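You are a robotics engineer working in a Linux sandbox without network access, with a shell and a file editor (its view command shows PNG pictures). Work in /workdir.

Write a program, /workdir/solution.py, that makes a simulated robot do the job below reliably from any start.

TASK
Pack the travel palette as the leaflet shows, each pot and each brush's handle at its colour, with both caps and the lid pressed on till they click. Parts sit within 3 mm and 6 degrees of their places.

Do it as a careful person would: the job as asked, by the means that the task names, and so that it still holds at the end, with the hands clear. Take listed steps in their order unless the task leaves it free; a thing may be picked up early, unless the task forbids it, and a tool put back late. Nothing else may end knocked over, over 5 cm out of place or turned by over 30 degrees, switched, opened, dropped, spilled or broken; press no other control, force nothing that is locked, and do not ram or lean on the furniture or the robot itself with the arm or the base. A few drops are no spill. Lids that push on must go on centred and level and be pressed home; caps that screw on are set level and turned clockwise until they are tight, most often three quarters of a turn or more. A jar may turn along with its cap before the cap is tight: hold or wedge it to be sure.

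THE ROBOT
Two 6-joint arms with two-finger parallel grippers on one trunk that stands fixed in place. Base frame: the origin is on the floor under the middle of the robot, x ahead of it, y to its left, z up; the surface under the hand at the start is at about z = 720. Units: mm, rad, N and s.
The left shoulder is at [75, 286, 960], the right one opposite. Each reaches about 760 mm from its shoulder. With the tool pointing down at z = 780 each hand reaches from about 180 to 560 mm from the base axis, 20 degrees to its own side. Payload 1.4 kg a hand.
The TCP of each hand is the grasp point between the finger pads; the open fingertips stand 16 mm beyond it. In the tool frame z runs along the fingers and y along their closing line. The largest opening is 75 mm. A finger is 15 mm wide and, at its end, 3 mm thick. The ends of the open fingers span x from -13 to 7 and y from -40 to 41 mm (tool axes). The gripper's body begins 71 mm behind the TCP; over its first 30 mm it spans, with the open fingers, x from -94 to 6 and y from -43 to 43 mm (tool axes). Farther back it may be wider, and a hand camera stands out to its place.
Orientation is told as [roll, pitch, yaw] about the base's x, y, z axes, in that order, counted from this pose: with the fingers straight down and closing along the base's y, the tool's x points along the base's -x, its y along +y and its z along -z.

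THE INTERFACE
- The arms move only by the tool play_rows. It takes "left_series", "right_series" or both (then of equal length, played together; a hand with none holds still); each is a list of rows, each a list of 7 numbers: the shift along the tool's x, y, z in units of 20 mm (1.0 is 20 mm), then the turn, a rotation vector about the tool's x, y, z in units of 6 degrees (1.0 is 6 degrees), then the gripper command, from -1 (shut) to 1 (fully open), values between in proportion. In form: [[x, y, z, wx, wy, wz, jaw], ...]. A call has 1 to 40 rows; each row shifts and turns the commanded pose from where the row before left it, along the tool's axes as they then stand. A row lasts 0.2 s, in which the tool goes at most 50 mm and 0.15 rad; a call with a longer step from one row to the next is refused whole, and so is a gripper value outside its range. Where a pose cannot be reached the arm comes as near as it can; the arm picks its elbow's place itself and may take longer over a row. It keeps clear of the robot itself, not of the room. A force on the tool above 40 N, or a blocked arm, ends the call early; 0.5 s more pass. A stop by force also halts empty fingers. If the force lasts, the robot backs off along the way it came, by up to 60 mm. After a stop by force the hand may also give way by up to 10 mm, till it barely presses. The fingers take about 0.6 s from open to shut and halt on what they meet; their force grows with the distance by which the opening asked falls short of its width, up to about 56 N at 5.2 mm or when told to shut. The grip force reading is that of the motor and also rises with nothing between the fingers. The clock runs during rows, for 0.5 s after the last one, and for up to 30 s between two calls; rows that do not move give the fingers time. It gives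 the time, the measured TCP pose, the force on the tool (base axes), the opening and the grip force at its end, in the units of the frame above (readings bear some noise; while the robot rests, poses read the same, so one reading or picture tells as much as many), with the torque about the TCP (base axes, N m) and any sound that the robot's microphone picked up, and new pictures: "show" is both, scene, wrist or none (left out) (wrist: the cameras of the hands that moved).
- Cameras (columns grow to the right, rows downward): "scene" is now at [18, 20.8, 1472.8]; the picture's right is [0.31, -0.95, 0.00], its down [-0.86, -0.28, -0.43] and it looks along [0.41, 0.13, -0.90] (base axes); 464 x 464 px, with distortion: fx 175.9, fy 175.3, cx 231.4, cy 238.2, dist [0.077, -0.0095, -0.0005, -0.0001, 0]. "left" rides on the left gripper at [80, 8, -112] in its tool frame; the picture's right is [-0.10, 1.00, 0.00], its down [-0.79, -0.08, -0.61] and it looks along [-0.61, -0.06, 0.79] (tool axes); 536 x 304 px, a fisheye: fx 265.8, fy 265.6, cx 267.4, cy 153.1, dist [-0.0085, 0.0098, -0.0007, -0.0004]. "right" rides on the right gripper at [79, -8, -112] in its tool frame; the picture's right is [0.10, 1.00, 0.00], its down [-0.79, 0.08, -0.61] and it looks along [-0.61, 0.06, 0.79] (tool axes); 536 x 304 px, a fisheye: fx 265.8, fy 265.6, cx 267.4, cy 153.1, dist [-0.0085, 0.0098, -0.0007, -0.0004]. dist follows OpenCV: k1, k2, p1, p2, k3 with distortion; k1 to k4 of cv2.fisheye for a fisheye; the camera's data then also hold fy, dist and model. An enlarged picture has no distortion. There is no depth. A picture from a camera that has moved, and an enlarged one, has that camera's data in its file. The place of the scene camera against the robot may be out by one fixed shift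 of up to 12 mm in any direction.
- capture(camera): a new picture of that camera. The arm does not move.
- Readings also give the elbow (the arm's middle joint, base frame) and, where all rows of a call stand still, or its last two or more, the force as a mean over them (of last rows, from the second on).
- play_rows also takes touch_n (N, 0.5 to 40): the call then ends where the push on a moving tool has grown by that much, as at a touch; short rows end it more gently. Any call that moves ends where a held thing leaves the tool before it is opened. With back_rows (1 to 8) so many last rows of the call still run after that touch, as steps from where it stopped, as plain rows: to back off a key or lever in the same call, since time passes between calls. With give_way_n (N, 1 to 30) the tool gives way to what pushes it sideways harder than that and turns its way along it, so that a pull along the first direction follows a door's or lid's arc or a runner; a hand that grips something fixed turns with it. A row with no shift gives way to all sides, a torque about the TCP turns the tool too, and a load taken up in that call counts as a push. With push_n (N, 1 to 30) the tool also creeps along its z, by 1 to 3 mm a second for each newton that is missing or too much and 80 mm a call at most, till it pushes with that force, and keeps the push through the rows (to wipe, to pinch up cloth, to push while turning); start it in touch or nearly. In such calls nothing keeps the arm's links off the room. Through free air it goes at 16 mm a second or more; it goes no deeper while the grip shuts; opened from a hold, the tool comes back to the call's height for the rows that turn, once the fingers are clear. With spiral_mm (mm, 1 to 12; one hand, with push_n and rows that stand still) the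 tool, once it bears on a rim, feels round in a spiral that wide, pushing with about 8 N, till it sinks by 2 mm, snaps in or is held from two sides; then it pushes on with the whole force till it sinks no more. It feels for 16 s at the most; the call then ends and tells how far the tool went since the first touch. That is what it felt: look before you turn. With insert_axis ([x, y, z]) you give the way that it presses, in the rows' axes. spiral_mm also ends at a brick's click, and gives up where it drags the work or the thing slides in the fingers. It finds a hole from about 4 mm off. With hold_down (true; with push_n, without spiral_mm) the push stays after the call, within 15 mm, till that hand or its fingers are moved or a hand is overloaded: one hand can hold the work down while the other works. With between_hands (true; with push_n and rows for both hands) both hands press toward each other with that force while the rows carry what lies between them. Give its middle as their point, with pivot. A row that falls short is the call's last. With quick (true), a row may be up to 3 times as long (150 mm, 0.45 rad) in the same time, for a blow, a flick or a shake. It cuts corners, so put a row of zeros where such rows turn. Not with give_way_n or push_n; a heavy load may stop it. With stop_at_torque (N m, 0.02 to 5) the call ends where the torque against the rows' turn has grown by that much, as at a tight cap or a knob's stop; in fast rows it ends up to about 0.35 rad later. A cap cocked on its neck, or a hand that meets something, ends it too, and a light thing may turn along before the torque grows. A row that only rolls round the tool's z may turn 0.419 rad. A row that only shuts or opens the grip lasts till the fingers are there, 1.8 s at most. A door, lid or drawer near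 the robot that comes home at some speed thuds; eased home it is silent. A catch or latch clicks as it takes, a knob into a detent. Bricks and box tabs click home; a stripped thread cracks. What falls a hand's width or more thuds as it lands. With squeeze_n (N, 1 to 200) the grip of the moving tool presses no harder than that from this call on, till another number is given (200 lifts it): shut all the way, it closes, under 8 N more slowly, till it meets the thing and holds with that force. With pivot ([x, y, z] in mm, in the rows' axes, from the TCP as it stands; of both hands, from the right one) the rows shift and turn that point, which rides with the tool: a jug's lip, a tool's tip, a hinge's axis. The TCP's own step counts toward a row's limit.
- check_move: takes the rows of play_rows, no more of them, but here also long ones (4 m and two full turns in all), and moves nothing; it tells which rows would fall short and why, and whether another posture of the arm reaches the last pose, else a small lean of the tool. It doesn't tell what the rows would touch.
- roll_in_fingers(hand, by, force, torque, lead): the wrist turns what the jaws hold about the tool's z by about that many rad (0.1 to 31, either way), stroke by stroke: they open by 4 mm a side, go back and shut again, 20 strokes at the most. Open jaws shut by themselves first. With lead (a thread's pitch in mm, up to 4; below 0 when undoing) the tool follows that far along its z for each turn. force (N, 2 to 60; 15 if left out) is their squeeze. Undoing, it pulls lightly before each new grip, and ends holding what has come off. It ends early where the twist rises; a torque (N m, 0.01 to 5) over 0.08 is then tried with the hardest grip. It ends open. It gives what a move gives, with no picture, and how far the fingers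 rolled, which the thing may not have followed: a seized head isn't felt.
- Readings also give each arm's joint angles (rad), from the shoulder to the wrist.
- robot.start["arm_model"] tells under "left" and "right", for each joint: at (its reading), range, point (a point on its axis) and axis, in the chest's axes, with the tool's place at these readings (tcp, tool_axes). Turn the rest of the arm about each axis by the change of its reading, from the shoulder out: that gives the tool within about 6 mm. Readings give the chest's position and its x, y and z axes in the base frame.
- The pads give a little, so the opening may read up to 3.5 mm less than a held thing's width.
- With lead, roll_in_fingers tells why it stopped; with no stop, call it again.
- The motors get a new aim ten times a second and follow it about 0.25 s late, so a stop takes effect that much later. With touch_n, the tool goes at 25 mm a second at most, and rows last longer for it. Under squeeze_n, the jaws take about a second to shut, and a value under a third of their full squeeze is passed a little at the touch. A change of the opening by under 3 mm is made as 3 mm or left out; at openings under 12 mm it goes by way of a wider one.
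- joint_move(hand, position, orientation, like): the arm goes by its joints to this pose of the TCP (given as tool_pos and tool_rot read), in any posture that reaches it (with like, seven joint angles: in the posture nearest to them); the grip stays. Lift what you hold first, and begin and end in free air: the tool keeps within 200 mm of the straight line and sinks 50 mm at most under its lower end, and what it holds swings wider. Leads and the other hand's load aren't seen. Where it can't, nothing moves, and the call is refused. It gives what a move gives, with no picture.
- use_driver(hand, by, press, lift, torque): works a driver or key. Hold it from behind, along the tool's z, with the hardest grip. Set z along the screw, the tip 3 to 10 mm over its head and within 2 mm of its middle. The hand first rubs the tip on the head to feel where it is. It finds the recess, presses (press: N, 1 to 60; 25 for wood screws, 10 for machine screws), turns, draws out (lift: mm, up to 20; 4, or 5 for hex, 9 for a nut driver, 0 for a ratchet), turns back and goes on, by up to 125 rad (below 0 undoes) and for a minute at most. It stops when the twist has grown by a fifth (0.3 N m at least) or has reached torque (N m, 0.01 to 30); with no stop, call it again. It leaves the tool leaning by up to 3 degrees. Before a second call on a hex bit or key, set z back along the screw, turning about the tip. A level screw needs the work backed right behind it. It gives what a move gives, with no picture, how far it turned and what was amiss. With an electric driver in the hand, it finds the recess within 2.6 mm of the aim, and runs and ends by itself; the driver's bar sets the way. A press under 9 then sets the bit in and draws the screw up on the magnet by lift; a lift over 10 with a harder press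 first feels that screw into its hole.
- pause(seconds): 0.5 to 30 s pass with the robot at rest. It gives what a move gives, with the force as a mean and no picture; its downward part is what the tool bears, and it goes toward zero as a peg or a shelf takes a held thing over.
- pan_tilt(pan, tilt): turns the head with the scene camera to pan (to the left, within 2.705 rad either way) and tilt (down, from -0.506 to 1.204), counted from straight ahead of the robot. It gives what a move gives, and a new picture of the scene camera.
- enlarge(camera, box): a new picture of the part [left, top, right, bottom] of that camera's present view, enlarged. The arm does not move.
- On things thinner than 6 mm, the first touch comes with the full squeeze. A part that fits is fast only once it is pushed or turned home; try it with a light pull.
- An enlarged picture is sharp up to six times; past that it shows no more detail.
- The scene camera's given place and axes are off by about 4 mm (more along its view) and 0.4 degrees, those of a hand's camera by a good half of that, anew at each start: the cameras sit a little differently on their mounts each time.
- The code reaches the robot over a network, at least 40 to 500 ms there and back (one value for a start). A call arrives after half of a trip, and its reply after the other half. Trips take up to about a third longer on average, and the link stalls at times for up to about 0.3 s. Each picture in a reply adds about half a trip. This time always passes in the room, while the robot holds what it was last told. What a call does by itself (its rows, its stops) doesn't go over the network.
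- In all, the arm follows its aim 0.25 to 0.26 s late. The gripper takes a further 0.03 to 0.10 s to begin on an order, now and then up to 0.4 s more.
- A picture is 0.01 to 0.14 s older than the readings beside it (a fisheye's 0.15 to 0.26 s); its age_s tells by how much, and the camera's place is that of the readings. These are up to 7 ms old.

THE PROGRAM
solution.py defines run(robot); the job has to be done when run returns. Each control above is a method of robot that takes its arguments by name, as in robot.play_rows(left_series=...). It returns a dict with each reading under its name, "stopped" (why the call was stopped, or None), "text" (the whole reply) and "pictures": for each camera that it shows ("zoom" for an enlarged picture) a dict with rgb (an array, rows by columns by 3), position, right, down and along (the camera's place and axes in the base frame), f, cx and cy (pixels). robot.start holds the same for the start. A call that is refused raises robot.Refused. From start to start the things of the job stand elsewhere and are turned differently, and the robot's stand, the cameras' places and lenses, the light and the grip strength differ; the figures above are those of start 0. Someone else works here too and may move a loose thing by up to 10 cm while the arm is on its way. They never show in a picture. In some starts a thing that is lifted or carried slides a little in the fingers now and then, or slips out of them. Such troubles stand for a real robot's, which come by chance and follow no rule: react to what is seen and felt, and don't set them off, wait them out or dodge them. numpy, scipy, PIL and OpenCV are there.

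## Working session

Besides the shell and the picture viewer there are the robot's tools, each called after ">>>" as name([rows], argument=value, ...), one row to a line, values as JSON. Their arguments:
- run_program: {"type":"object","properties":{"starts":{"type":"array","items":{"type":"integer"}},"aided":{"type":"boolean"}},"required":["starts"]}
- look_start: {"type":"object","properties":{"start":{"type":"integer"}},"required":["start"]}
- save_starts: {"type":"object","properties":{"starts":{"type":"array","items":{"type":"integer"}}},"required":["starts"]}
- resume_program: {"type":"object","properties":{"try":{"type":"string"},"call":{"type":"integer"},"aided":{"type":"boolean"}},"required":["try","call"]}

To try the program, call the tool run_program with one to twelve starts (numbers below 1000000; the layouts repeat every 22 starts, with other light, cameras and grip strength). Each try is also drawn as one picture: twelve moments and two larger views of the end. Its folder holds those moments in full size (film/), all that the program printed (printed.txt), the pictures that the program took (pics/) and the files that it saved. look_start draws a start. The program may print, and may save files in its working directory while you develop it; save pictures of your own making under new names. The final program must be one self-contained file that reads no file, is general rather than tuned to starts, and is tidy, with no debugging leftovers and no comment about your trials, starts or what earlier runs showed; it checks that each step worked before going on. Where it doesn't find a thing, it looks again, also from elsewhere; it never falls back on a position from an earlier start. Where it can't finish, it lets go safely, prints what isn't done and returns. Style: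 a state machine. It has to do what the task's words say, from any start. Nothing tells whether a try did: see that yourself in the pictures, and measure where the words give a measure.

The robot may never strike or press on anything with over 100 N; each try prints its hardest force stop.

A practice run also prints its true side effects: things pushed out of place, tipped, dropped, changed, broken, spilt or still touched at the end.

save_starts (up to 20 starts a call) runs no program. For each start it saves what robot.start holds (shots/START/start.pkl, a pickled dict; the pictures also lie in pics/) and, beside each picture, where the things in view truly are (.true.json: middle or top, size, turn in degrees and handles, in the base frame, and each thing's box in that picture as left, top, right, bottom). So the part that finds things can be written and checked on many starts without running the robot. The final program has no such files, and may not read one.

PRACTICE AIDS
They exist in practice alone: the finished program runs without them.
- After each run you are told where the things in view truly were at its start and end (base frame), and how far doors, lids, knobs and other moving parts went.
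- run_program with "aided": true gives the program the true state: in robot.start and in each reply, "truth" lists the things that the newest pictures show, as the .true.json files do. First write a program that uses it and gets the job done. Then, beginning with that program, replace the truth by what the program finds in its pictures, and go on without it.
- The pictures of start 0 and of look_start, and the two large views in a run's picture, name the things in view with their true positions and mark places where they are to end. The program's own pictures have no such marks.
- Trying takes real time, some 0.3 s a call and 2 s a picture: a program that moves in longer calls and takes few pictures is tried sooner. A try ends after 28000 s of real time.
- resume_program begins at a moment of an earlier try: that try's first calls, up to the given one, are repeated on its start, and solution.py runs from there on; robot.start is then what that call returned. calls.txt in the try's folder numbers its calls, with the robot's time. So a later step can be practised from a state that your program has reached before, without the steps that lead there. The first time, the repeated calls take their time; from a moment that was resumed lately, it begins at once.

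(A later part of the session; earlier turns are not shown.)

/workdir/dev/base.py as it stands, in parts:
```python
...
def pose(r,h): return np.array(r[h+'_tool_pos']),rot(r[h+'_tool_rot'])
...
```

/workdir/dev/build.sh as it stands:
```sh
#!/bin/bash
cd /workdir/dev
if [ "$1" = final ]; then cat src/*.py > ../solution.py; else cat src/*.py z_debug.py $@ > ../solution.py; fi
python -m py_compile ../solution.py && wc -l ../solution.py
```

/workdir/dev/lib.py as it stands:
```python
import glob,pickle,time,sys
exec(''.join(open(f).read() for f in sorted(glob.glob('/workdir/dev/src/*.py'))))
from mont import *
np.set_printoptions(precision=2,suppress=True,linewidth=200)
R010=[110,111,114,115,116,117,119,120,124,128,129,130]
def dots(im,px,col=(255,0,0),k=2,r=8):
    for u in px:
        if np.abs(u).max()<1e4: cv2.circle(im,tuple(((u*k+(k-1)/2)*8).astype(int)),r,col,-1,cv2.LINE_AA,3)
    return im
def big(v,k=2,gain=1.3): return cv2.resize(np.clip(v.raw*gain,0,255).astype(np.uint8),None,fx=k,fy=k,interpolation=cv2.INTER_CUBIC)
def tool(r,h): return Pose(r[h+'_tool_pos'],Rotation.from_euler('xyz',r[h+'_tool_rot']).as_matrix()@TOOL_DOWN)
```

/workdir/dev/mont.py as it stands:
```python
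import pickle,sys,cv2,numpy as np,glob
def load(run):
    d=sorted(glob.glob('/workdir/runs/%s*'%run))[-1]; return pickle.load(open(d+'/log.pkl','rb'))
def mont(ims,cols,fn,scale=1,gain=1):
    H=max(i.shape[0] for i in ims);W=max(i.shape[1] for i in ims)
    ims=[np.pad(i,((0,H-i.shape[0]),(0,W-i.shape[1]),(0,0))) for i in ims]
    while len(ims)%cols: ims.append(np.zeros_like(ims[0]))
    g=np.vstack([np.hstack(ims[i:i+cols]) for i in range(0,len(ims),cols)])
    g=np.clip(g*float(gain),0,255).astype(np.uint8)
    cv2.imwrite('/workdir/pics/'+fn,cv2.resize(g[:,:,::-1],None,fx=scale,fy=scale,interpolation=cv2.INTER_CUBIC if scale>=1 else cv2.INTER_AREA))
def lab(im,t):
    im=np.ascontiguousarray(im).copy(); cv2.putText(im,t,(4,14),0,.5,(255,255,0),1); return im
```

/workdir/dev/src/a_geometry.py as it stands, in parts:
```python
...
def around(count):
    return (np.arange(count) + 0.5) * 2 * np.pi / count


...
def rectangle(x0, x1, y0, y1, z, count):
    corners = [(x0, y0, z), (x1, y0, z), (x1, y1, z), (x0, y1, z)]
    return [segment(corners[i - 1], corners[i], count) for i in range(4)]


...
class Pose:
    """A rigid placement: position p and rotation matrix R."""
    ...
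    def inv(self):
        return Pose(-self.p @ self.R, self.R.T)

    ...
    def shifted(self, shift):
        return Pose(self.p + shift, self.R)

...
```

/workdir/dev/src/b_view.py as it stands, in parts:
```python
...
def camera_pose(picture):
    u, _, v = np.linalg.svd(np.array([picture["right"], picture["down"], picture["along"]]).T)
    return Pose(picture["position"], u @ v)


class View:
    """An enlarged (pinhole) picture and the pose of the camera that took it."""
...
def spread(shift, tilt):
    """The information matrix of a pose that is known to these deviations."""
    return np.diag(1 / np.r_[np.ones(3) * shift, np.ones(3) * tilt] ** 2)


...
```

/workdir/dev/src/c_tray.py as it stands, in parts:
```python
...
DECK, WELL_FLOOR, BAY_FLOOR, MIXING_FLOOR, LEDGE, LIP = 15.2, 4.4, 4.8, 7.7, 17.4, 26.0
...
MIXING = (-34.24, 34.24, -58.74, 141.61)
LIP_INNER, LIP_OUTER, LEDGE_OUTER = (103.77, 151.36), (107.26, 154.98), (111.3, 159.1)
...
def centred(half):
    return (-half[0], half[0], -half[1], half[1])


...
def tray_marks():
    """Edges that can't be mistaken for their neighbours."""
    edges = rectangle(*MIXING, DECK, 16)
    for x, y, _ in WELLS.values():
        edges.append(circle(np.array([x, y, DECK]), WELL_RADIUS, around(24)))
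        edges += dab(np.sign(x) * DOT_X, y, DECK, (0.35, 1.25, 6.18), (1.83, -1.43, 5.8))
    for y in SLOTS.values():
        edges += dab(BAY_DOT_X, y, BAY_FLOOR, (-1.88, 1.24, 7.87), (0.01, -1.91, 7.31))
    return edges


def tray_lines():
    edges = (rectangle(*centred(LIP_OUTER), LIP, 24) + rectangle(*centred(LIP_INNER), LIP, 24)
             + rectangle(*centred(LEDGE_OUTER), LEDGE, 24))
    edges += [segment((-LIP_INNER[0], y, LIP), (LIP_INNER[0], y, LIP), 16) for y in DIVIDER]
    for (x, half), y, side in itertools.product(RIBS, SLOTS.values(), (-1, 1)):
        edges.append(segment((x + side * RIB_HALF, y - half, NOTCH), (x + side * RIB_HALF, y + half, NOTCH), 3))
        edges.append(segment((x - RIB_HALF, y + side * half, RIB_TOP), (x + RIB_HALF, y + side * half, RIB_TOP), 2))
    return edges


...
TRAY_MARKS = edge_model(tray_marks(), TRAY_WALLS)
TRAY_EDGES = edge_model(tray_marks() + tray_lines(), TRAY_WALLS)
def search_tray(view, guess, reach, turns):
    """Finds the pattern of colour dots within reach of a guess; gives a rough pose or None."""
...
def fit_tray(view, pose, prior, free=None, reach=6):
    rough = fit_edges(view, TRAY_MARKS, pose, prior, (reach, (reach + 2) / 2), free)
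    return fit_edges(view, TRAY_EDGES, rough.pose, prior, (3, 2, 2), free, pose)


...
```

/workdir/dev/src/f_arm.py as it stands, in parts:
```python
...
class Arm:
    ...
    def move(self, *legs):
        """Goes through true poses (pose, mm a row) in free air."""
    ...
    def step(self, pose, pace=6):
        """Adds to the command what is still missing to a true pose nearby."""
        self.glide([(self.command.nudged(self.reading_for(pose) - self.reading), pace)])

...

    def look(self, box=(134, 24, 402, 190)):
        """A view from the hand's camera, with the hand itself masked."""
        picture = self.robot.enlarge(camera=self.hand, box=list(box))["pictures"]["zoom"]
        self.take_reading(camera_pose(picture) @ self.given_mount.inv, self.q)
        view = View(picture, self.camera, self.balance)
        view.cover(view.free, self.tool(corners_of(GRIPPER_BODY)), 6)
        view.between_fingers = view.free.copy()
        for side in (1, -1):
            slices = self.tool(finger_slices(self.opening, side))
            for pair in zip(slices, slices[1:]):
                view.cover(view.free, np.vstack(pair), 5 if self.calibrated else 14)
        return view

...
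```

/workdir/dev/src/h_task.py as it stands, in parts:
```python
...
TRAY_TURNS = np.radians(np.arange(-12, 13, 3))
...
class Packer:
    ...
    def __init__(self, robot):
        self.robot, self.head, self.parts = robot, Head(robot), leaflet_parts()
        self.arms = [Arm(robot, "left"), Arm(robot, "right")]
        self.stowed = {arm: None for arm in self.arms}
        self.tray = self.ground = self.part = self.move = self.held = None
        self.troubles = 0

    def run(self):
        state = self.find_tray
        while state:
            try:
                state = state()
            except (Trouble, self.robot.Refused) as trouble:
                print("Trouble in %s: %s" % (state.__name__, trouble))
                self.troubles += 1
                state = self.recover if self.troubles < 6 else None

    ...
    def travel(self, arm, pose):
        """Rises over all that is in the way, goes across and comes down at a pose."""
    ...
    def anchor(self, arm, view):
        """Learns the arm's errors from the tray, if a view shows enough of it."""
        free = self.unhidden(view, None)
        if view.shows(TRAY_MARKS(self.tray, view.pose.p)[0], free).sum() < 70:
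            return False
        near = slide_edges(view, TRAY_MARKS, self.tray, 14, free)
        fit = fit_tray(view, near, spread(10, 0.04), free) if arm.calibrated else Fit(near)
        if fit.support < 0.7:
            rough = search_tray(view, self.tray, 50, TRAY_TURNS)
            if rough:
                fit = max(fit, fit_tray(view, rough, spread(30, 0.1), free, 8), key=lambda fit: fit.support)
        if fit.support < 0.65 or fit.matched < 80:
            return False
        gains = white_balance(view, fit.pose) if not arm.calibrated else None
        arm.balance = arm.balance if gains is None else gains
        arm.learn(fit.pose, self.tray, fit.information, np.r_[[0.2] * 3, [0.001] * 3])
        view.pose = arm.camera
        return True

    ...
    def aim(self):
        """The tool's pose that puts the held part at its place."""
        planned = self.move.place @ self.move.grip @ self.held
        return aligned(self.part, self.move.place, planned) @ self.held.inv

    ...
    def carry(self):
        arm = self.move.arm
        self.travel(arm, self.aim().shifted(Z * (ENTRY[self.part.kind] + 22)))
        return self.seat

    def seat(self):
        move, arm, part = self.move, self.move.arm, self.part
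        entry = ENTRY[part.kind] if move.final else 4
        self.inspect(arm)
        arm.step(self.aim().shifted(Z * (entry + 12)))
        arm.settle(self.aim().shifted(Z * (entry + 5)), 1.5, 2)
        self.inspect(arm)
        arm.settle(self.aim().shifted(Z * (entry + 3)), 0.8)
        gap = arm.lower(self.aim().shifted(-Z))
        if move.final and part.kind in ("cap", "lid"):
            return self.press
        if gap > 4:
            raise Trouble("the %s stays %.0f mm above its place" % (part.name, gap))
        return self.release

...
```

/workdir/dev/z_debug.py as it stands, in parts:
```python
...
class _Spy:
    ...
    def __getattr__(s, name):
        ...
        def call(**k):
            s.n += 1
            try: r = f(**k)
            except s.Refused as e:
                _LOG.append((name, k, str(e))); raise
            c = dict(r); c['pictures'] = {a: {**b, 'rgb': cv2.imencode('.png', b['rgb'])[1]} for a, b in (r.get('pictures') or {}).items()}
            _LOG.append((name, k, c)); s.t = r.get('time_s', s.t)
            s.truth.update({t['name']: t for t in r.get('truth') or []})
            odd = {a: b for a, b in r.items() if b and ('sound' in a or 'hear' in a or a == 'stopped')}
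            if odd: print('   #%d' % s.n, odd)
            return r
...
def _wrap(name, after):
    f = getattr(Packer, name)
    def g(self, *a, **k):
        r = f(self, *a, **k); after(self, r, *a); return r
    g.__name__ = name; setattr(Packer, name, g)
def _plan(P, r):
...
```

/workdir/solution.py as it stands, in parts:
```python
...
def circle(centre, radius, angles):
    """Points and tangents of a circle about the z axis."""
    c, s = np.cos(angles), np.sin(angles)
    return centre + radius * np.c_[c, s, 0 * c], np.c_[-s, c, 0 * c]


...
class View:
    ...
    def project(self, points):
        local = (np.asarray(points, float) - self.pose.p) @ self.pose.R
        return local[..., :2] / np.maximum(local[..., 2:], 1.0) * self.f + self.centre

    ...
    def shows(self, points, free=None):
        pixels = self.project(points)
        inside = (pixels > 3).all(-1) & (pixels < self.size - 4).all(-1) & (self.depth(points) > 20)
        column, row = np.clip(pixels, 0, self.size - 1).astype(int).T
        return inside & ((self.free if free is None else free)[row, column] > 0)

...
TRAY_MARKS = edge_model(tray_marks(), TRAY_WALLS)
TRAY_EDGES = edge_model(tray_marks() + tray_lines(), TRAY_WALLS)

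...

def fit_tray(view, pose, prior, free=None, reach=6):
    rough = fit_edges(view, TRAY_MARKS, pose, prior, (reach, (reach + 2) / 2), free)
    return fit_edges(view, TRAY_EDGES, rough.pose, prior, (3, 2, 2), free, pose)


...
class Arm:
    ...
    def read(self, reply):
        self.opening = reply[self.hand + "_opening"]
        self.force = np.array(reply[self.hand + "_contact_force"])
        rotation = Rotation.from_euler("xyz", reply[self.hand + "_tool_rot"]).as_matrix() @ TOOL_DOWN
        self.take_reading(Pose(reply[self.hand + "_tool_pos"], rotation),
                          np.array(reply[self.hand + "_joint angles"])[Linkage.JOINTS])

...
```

>>> run_program(starts=[13], aided=true)

```text
start 13: the program ran to its end; ended at 207 s after 114 calls; force stops 0; side effects: none; picture: runs/011_start13/film.png
truly, at the start (base frame, mm): cobalt blue pot middle [350.0, -265.0, 745.0], turned -90.0 degrees; lamp black pot middle [534.0, -335.0, 747.0], turned 95.0 degrees; sap green pot middle [415.0, -332.0, 747.0], turned -90.0 degrees; cadmium red pot middle [480.0, -265.0, 747.0], turned -90.0 degrees; titanium white pot middle [350.0, -332.0, 745.0], turned -90.0 degrees; burnt sienna pot middle [415.0, -265.0, 747.0], turned -90.0 degrees; raw sienna pot middle [543.0, -252.0, 747.0], turned -91.0 degrees; lemon yellow pot middle [480.0, -332.0, 747.0], turned -90.0 degrees; short flat brush middle [408.0, -166.0, 749.0], turned -90.0 degrees; fan blender brush middle [407.0, -119.0, 749.0], turned -90.0 degrees; sable brush middle [408.0, -211.0, 749.0], turned -90.0 degrees; blue pot cap middle [285.0, -265.0, 735.0], turned -90.0 degrees; white pot cap middle [285.0, -332.0, 735.0], turned -90.0 degrees; travel palette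 lid middle [415.0, 395.0, 753.0], turned 0.0 degrees; palette tray middle [415.0, 80.0, 742.0], turned -90.0 degrees; palette board middle [415.0, 80.0, 735.0], turned -90.0 degrees
truly, at the end (base frame, mm): cobalt blue pot middle [350.0, -265.0, 745.0], turned -90.0 degrees; lamp black pot middle [534.0, -335.0, 747.0], turned 95.0 degrees; sap green pot middle [497.0, 91.0, 757.0], turned -89.0 degrees; cadmium red pot middle [491.0, 42.0, 751.0], turned -54.0 degrees; titanium white pot middle [350.0, -332.0, 745.0], turned -90.0 degrees; burnt sienna pot middle [415.0, -265.0, 747.0], turned -90.0 degrees; raw sienna pot middle [543.0, -252.0, 747.0], turned -91.0 degrees; lemon yellow pot middle [480.0, -332.0, 747.0], turned -90.0 degrees; short flat brush middle [408.0, -166.0, 749.0], turned -90.0 degrees; fan blender brush middle [407.0, -119.0, 749.0], turned -90.0 degrees; sable brush middle [408.0, -211.0, 749.0], turned -90.0 degrees; blue pot cap middle [285.0, -265.0, 735.0], turned -90.0 degrees; white pot cap middle [285.0, -332.0, 735.0], turned -90.0 degrees; travel palette lid middle [415.0, 395.0, 753.0], turned 0.0 degrees; folded blue t-shirt middle [434.0, -564.0, 749.0], turned -89.0 degrees
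#9 SURVEY tray [414.3  67.4 729. ] []
#10 24s PLAN cadmium red pot right 0/14>36/14 final
#19 40s PLAN cadmium red pot right 0/19>36/19 final
  #27 grasp open 34.2 [-1.4 -0.  -1.6 -0.1 -0.2 -0.1]
  #29 inspect True held [-0.7  0.  -2.   0.2  0.2 -0.3] to go [  0.3   3.3 -34.5   0.7  -0.2   0.4]
  #33 inspect True held [-0.7  0.1 -2.   0.1  0.3 -0.2] to go [ -0.5  -0.9 -16.5  -0.2   0.1  -0.1]
  #42 lower from [  0.6  -0.1 -14.3  -0.1  -0.3  -0.2] to [-0.3 -0.3 -1.5 -0.1  0.1 -0. ] F [1.7 1.7 3.8]
cadmium red pot: packed [0.7 1.  0.3] [ 0.1  0.1 -0. ] 0.66 0.52
#46 81s PLAN sap green pot right 0/0>12/0 [275.2  47.5 747.2]
  #54 grasp open 34.2 [-1.7  0.  -0.5 -0.  -0.4  0.1]
  #56 inspect True held [-0.8 -0.  -0.7  0.3  0.2  0.1] to go [  1.1  -1.4 -33.5   0.4  -0.4  -0.1]
  #59 inspect True held [-0.7  0.  -0.7  0.3  0.3  0.1] to go [ 1.2  0.5 -9.   0.1 -0.3 -0.1]
  #65 lower from [ 0.1  0.2 -8.4 -0.1 -0.1 -0.1] to [ 0.  -0.  -1.8  0.  -0.1  0. ] F [-2.3 -3.2  4.5]
#71 128s PLAN sap green pot left -12/4>-12/4 final
#80 143s PLAN sap green pot left -12/0>-12/0 final
  #88 grasp open 34.0 [-0.8 -0.  -2.   0.  -0.1 -0.1]
  #90 inspect False held [-0.3  0.  -3.1 -0.2  0.2 -0.1] to go [  0.1  -0.1 -34.2  -0.2  -0.1  -0.1]
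  #93 inspect False held [-0.2  0.  -3.2 -0.2  0.2 -0.1] to go [  1.5  -0.2 -15.4  -0.2  -0.2   0. ]
  #96 lower from [  0.4  -0.2 -15.1  -0.2  -0.    0.1] to [ -0.3   0.3 -14.3  -0.1   0.1   0.1] F [-2.2  0.4  4.3]
Trouble in seat: the sap green pot stays 14 mm above its place
#102 SURVEY tray [414.3  67.4 729. ] ['sap green pot']
Trouble in choose: the sap green pot isn't in sight
#105 SURVEY tray [414.3  67.4 729. ] ['sap green pot']
Trouble in choose: the sap green pot isn't in sight
#108 SURVEY tray [414.3  67.4 729. ] ['sap green pot']
Trouble in choose: the sap green pot isn't in sight
#111 SURVEY tray [414.3  67.4 729. ] ['sap green pot']
Trouble in choose: the sap green pot isn't in sight
#114 SURVEY tray [414.3  67.4 729. ] ['sap green pot']
Trouble in choose: the sap green pot isn't in sight
END calls 114 time 180 cpu 31
```

```bash
cd /workdir/dev; cat > rp.py <<'E'
"""replay(run, upto): re-runs a try's own solution.py on its logged replies; returns its globals."""
import glob,pickle,cv2,numpy as np,io,contextlib,sys
from mont import mont,lab
class Stop(BaseException): pass
def getlog(run):
    d=sorted(glob.glob('/workdir/runs/%s'%run))[-1]; st,L=pickle.load(open(d+'/log.pkl','rb')); return d,st,L
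def dec(c):
    c=dict(c); c['pictures']={a:{**b,'rgb':cv2.imdecode(b['rgb'],1)} for a,b in c['pictures'].items()}; return c
class Fake:
    replay=1
    class Refused(Exception): pass
    def __init__(s,st,L,upto): s.start=st; s.L=L; s.i=0; s.upto=upto
    def __getattr__(s,name):
        def call(**k):
            if s.i>=min(s.upto,len(s.L)): raise Stop
            n,_,c=s.L[s.i]; s.i+=1
            if n!=name: print('DIVERGED at',s.i,n,name,file=sys.stderr); raise Stop
            if isinstance(c,str): raise s.Refused(c)
            return dec(c)
        return call
def replay(run,upto=10**9,hook=None,quiet=True,new=False):
    d,st,L=getlog(run); G={'__name__':'sol'}
    src=''.join(open(f).read() for f in sorted(glob.glob('/workdir/dev/src/*.py'))+['/workdir/dev/z_debug.py']) if new else open(d+'/solution.py').read()
    import types; m=types.ModuleType('sol'); sys.modules['sol']=m; G=m.__dict__
    exec(compile(src,'sol','exec'),G); G['VIEWS']={}; f=Fake(st,L,upto); init=G['View'].__init__
    def vi(s,*a,**k): init(s,*a,**k); s.n=f.i; G['VIEWS'][f.i]=s; [G['VIEWS'].pop(k) for k in list(G['VIEWS'])[:-40]]
    G['View'].__init__=vi; G['FAKE']=f
    if hook: hook(G)
    try:
        with contextlib.redirect_stdout(io.StringIO() if quiet else sys.stdout): G['run'](f)
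    except Stop: pass
    return G
def dots(im,px,col=(255,0,0),k=2,r=8):
    for u in px:
        if np.abs(u).max()<1e4: cv2.circle(im,tuple(((u*k+(k-1)/2)*8).astype(int)),r,col,-1,cv2.LINE_AA,3)
    return im
def big(v,k=2,gain=1.3): return cv2.resize(np.clip(v.raw*gain,0,255).astype(np.uint8),None,fx=k,fy=k,interpolation=cv2.INTER_CUBIC)
def pics(run,ns,cols=3,scale=1,gain=1.2):
    d,st,L=getlog(run); mont([lab(list(dec(L[n-1][2])['pictures'].values())[0]['rgb'],str(n)) for n in ns],cols,'m.png',scale=scale,gain=gain)
def looks(run): return [i+1 for i,l in enumerate(getlog(run)[2]) if l[0]=='enlarge']
E
cat > a1.py <<'E'
from rp import *
out=[];ims=[]
def hook(G):
    ft=G['fit_tray']
    def f(view,pose,prior,free=None,reach=6):
        r=ft(view,pose,prior,free,reach); out.append((view.n,r.matched,round(r.support,2),G['_d'](r.pose-pose).round(1)))
        if view.n in(29,33,90,93) and reach==6:
            im=big(view); p=G['TRAY_EDGES'](r.pose,view.pose.p)[0]; dots(im,view.project(p[view.shows(p,free)])); ims.append(im)
        return r
    G['fit_tray']=f
replay('011_start13',97,hook)
for o in out: print(*o)
mont(ims,2,'m.png',scale=.75)
E
python a1.py
```

```text
Traceback (most recent call last):
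  File "/workdir/dev/a1.py", line 11, in <module>
    replay('011_start13',97,hook)
    ~~~~~~^^^^^^^^^^^^^^^^^^^^^^^
  File "/workdir/dev/rp.py", line 22, in replay
    d,st,L=getlog(run); G={'__name__':'sol'}
           ~~~~~~^^^^^
  File "/workdir/dev/rp.py", line 6, in getlog
    d=sorted(glob.glob('/workdir/runs/%s'%run))[-1]; st,L=pickle.load(open(d+'/log.pkl','rb')); return d,st,L
                                                                      ~~~~^^^^^^^^^^^^^^^^^^^
FileNotFoundError: [Errno 2] No such file or directory: '/workdir/runs/011_start13/log.pkl'
```

View /workdir/pics/m.png

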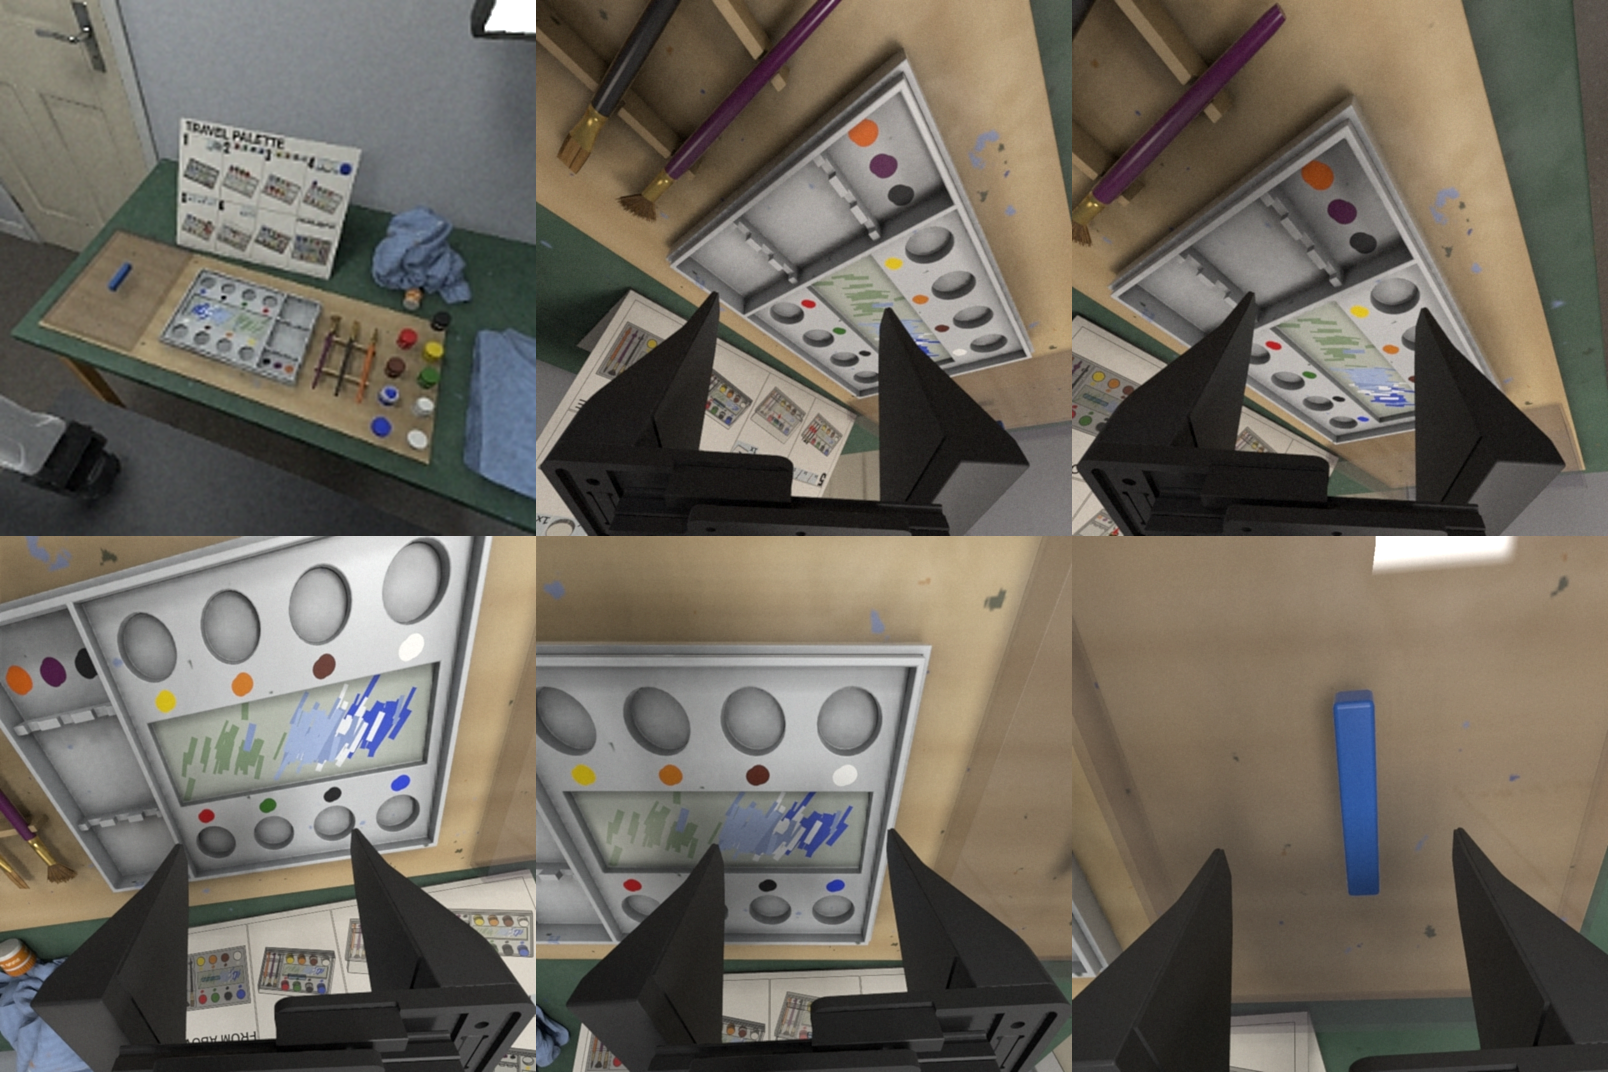

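```bash
cd /workdir/runs/011_start13; ls -la . pics | head -40; tail -3 printed.txt; ls -la ../010_start116/log.pkl; cat pics/029_zoom.json pics/031_zoom.json 2>/dev/null | head -30
```

```text
.:
total 1004
drwxr-xr-x  4 agent agent   4096 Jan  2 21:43 .
drwxr-xr-x 24 agent agent   4096 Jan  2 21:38 ..
-rw-r--r--  1 agent agent   2258 Jan  1  1970 calls.txt
drwxr-xr-x  2 agent agent   4096 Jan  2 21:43 film
-rw-r--r--  1 agent agent 919673 Jan  1  1970 film.png
drwxr-xr-x  2 agent agent   4096 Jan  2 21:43 pics
-rw-r--r--  1 agent agent   2081 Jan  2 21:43 printed.txt
-rw-r--r--  1 agent agent  78103 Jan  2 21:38 solution.py

pics:
total 15036
drwxr-xr-x 2 agent agent   4096 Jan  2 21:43 .
drwxr-xr-x 4 agent agent   4096 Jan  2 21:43 ..
-rw-r--r-- 1 agent agent    276 Jan  1  1970 000_left.json
-rw-r--r-- 1 agent agent 201740 Jan  1  1970 000_left.png
-rw-r--r-- 1 agent agent    272 Jan  1  1970 000_right.json
-rw-r--r-- 1 agent agent 222634 Jan  1  1970 000_right.png
-rw-r--r-- 1 agent agent    273 Jan  1  1970 000_scene.json
-rw-r--r-- 1 agent agent 321128 Jan  1  1970 000_scene.png
-rw-r--r-- 1 agent agent    273 Jan  1  1970 004_scene.json
-rw-r--r-- 1 agent agent 322851 Jan  1  1970 004_scene.png
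-rw-r--r-- 1 agent agent    194 Jan  1  1970 005_zoom.json
-rw-r--r-- 1 agent agent 341462 Jan  1  1970 005_zoom.png
-rw-r--r-- 1 agent agent    272 Jan  1  1970 006_scene.json
-rw-r--r-- 1 agent agent 316159 Jan  1  1970 006_scene.png
-rw-r--r-- 1 agent agent    191 Jan  1  1970 007_zoom.json
-rw-r--r-- 1 agent agent 324488 Jan  1  1970 007_zoom.png
-rw-r--r-- 1 agent agent    191 Jan  1  1970 008_zoom.json
-rw-r--r-- 1 agent agent 323616 Jan  1  1970 008_zoom.png
-rw-r--r-- 1 agent agent    191 Jan  1  1970 009_zoom.json
-rw-r--r-- 1 agent agent 320717 Jan  1  1970 009_zoom.png
-rw-r--r-- 1 agent agent    191 Jan  1  1970 010_zoom.json
-rw-r--r-- 1 agent agent 302049 Jan  1  1970 010_zoom.png
-rw-r--r-- 1 agent agent    195 Jan  1  1970 016_zoom.json
-rw-r--r-- 1 agent agent 375332 Jan  1  1970 016_zoom.png
-rw-r--r-- 1 agent agent    193 Jan  1  1970 019_zoom.json
-rw-r--r-- 1 agent agent 353698 Jan  1  1970 019_zoom.png
-rw-r--r-- 1 agent agent    194 Jan  1  1970 021_zoom.json
#114 SURVEY tray [414.3  67.4 729. ] ['sap green pot']
Trouble in choose: the sap green pot isn't in sight
END calls 114 time 180 cpu 31
-rw-r--r-- 1 agent agent 16382052 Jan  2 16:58 ../010_start116/log.pkl
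```

```bash
cd /workdir/dev; python - <<'E'
s=open('z_debug.py').read()
s=s.replace("{**b, 'rgb': cv2.imencode('.png', b['rgb'])[1]}","{**b, 'rgb': int(b['rgb'].sum())}")
open('z_debug.py','w').write(s)
s=open('rp.py').read()
s=s.replace("return d,st,L\n","""fs=[f for f in sorted(glob.glob(d+'/pics/*.png'),key=lambda f:int(f.split('/')[-1].split('_')[0])) if '/000_' not in f]
    for l in L:
        if not isinstance(l[2],str):
            for p in l[2]['pictures'].values(): p['file']=fs.pop(0) if fs else None
    return d,st,L
""").replace("'rb')); fs=","'rb'))\n    fs=")
s=s.replace("cv2.imdecode(b['rgb'],1)","rd(b)").replace("def dec(c):","def rd(b):\n    im=np.ascontiguousarray(cv2.imread(b['file'])[:,:,::-1]); assert int(im.sum())==b['rgb'],b['file']; return im\ndef dec(c):")
open('rp.py','w').write(s)
E
ls ../runs/011_start13/pics/*.png | xargs -n1 basename | tr '\n' ' '; python - <<'E'
import sys; sys.path.insert(0,'/workdir/dev')
from mont import *
fs=sorted(glob.glob('/workdir/runs/011_start13/pics/*zoom.png'))
sel=[fs[i] for i in (11,12,13,23,24,25,26,27,28)]
mont([lab(cv2.imread(f)[:,:,::-1],f[-12:]) for f in sel],3,'m.png',gain=1.2)
E
```

```text
000_left.png 000_right.png 000_scene.png 004_scene.png 005_zoom.png 006_scene.png 007_zoom.png 008_zoom.png 009_zoom.png 010_zoom.png 016_zoom.png 019_zoom.png 021_zoom.png 024_zoom.png 026_zoom.png 030_zoom.png 037_zoom.png 042_zoom.png 058_zoom.png 061_zoom.png 064_zoom.png 071_zoom.png 074_zoom.png 086_zoom.png 093_zoom.png 095_zoom.png 098_zoom.png 100_zoom.png 103_zoom.png 106_zoom.png 112_zoom.png 115_zoom.png 124_zoom.png 125_zoom.png 126_zoom.png 127_zoom.png 129_zoom.png 130_zoom.png 131_zoom.png 132_zoom.png 133_zoom.png 135_zoom.png 136_zoom.png 137_zoom.png 138_zoom.png 139_zoom.png 140_zoom.png 
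```

View /workdir/pics/m.png

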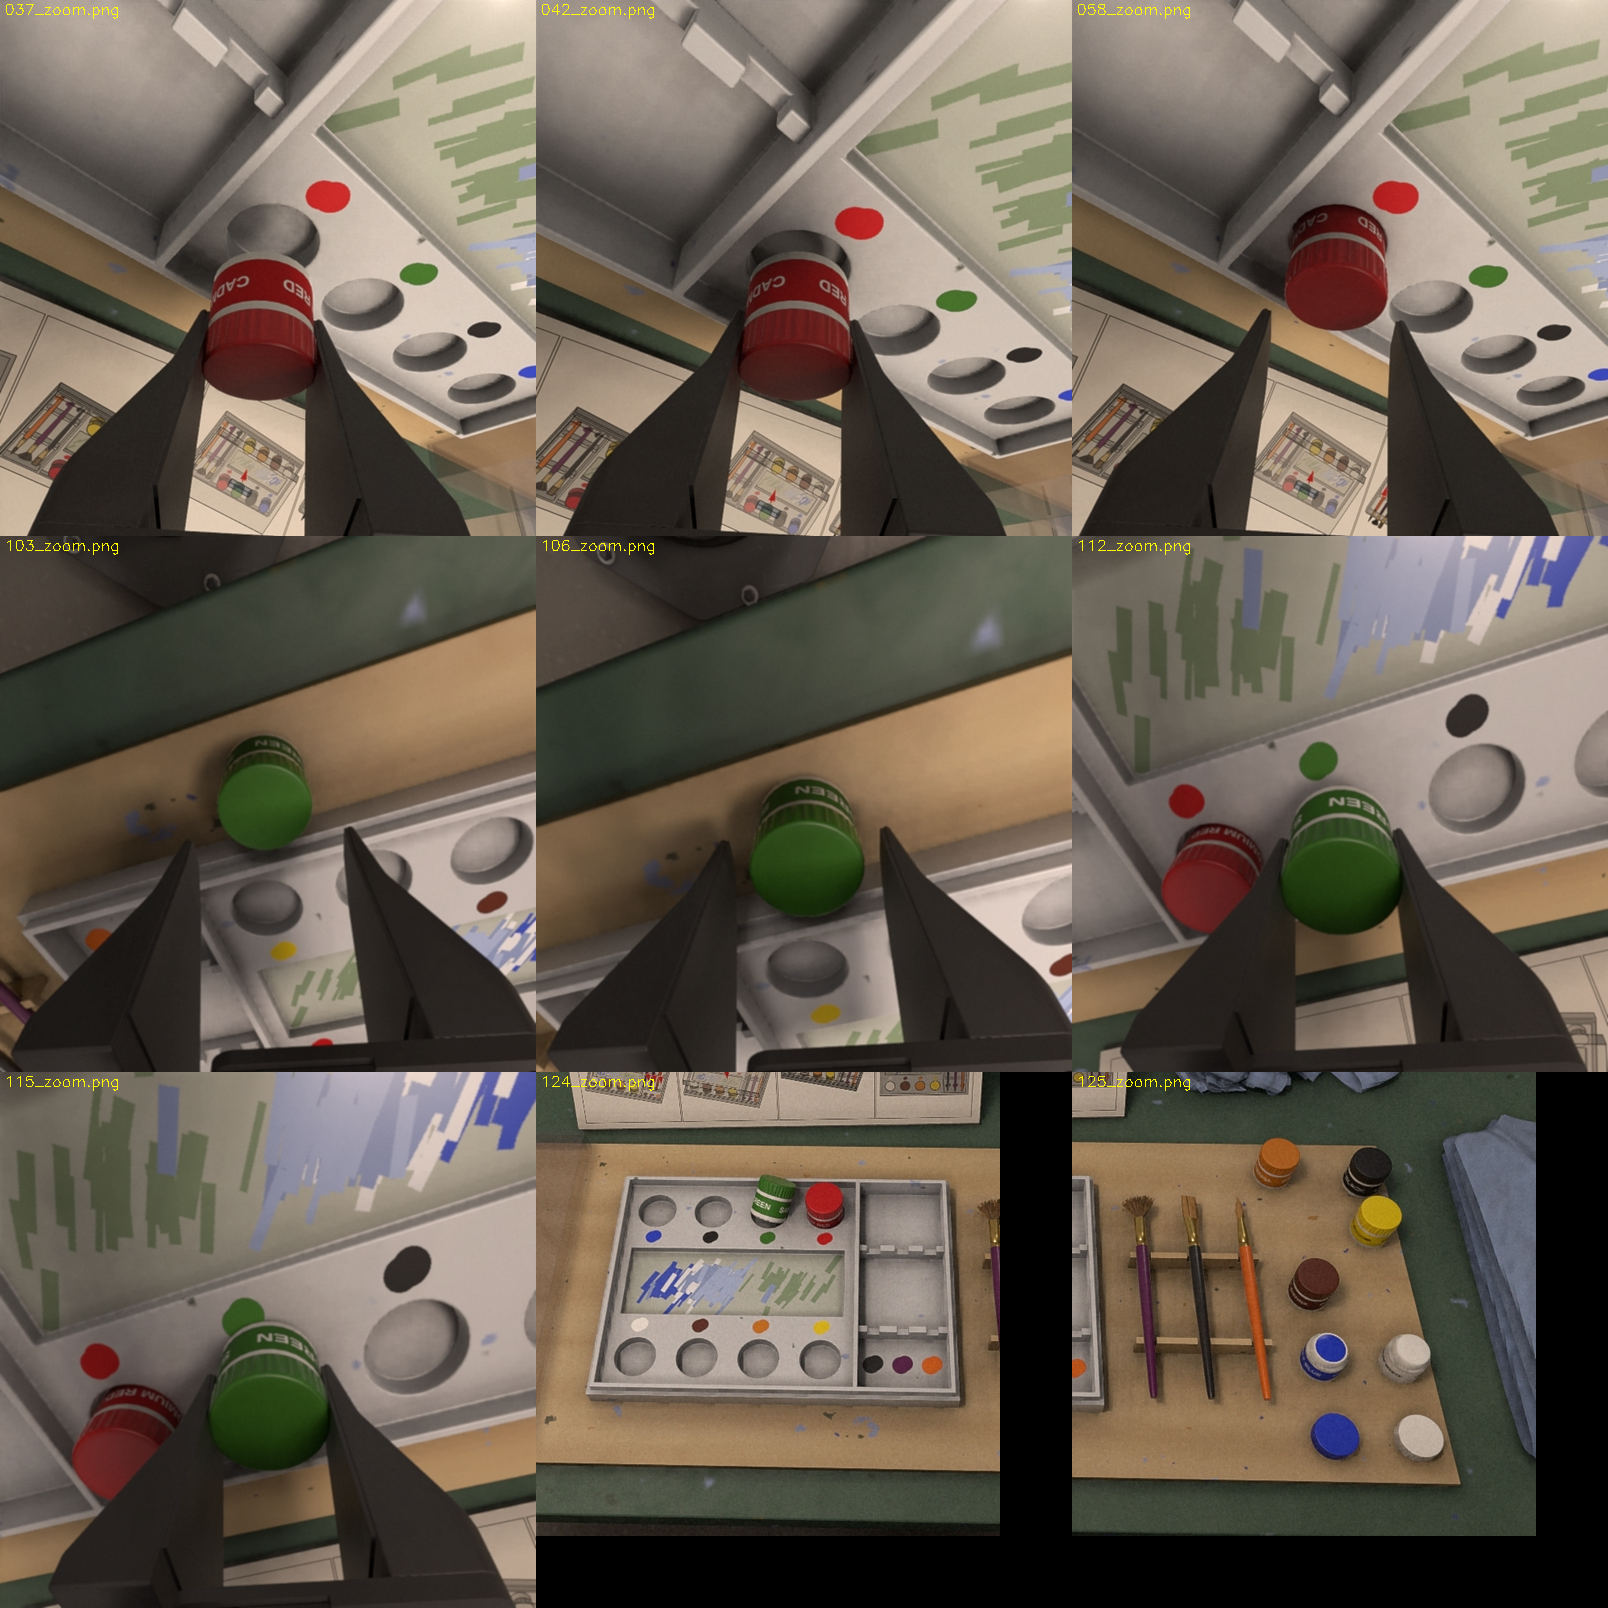

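```bash
cd /workdir/dev; cat > a1.py <<'E'
from lib import *
import json
def V(n):
    f='/workdir/runs/011_start13/pics/%03d_zoom'%n; p=json.load(open(f+'.json')); p['rgb']=cv2.imread(f+'.png')[:,:,::-1]; return View(p,camera_pose(p))
T=Pose([415,80,729]); ims=[]
for n in(93,95,98,100,112,115):
    v=V(n); r=search_tray(v,T,50,TRAY_TURNS)
    if r is None: print(n,'none'); r=T
    f=fit_tray(v,r,spread(30,.1),None,8); d=(T@f.pose.inv@v.pose)-v.pose
    print(n,f.matched,round(f.support,2),d*[1,1,1,57,57,57],v.shows(TRAY_MARKS(f.pose,v.pose.p)[0]).sum())
    im=big(v); dots(im,v.project(TRAY_EDGES(f.pose,v.pose.p)[0])); ims.append(im)
mont(ims,3,'m.png',scale=.55)
E
python a1.py
```

```text
93 579 0.79 [13.84  4.84  6.97  2.82  4.14 -0.18] 403
95 509 0.82 [14.45  8.2   4.42  3.61  4.02 -0.18] 373
98 482 0.68 [11.07  3.58  5.19  2.27  4.76 -0.42] 396
100 235 0.34 [-0.23  5.99 -2.28  3.72  1.37  0.82] 392
112 none
112 28 0.14 [-1.66  9.01 -2.67 -2.28 -0.49 -1.02] 136
115 none
115 24 0.13 [-0.96  2.57  1.01 -0.85  0.05 -0.43] 133
```

View /workdir/pics/m.png

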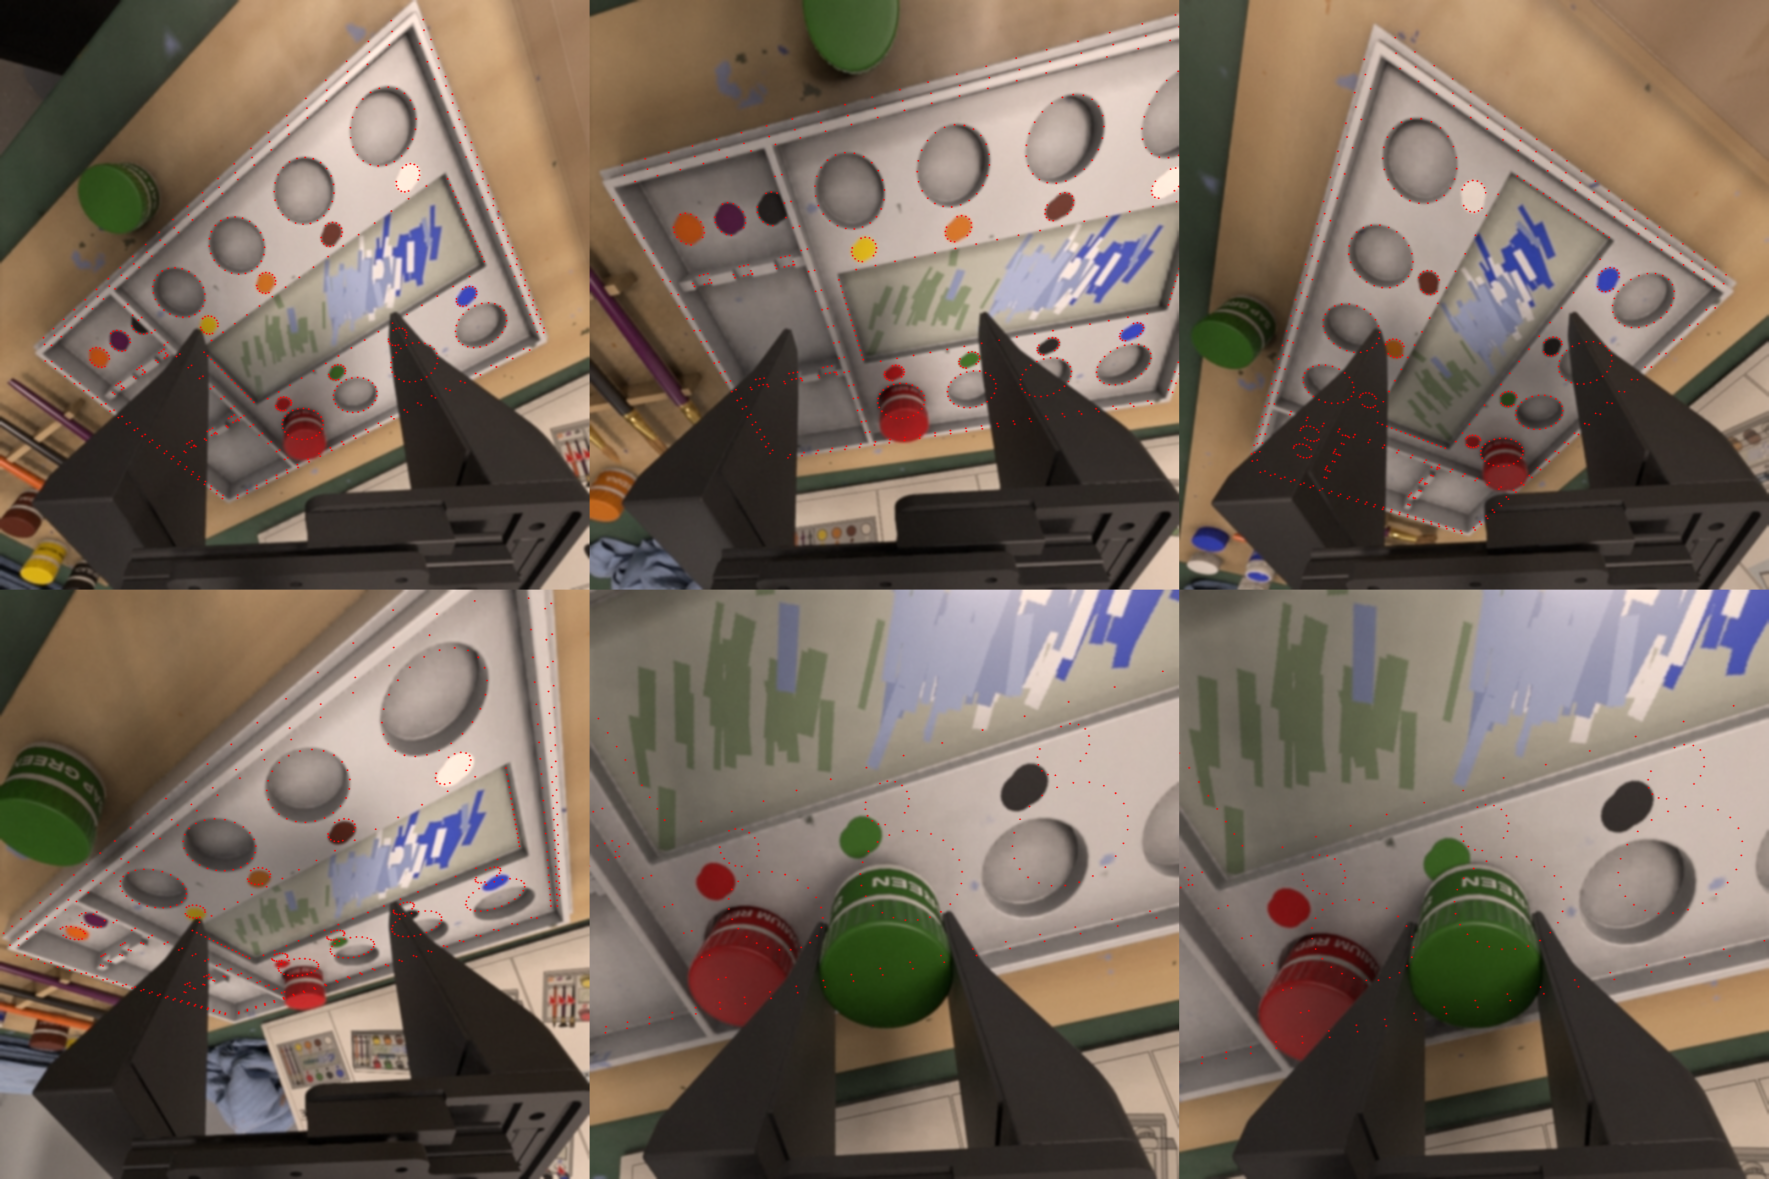

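```bash
cd /workdir/dev; python - <<'E'
p='src/c_tray.py'; s=open(p).read()
s=s.replace("rectangle(*MIXING, DECK, 16)","rectangle(*MIXING, DECK, 30)").replace("WELL_RADIUS, around(24)","WELL_RADIUS, around(32)")
s=s.replace("LIP, 24) + rectangle(*centred(LIP_INNER), LIP, 24)","LIP, 40) + rectangle(*centred(LIP_INNER), LIP, 40)").replace("LEDGE, 24))","LEDGE, 40))").replace("(LIP_INNER[0], y, LIP), 16)","(LIP_INNER[0], y, LIP), 30)")
open(p,'w').write(s)
p='src/f_arm.py'; s=open(p).read()
s=s.replace("box=(134, 24, 402, 190)","box=(124, 0, 412, 180)")
open(p,'w').write(s)
p='src/h_task.py'; s=open(p).read()
s=s.replace("free).sum() < 70:","free).sum() < 50:").replace("if fit.support < 0.65 or fit.matched < 80:","if fit.support < 0.55 or fit.matched < 60:")
s=s.replace("""        if gap > 4:
            raise""","""        if gap > 4 and self.retries < 2:
            self.retries += 1
            arm.step(self.aim().shifted(Z * (entry + 22)), 10)
            return self.seat
        if gap > 4:
            raise""")
s=s.replace("""        arm = self.move.arm
        self.travel(arm, self.aim()""","""        arm, self.retries = self.move.arm, 0
        self.travel(arm, self.aim()""")
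s=s.replace("self.troubles = 0","self.troubles = self.retries = 0").replace("self.troubles < 6","self.troubles < 4")
open(p,'w').write(s)
E
./build.sh
```

```text
1640 ../solution.py
```

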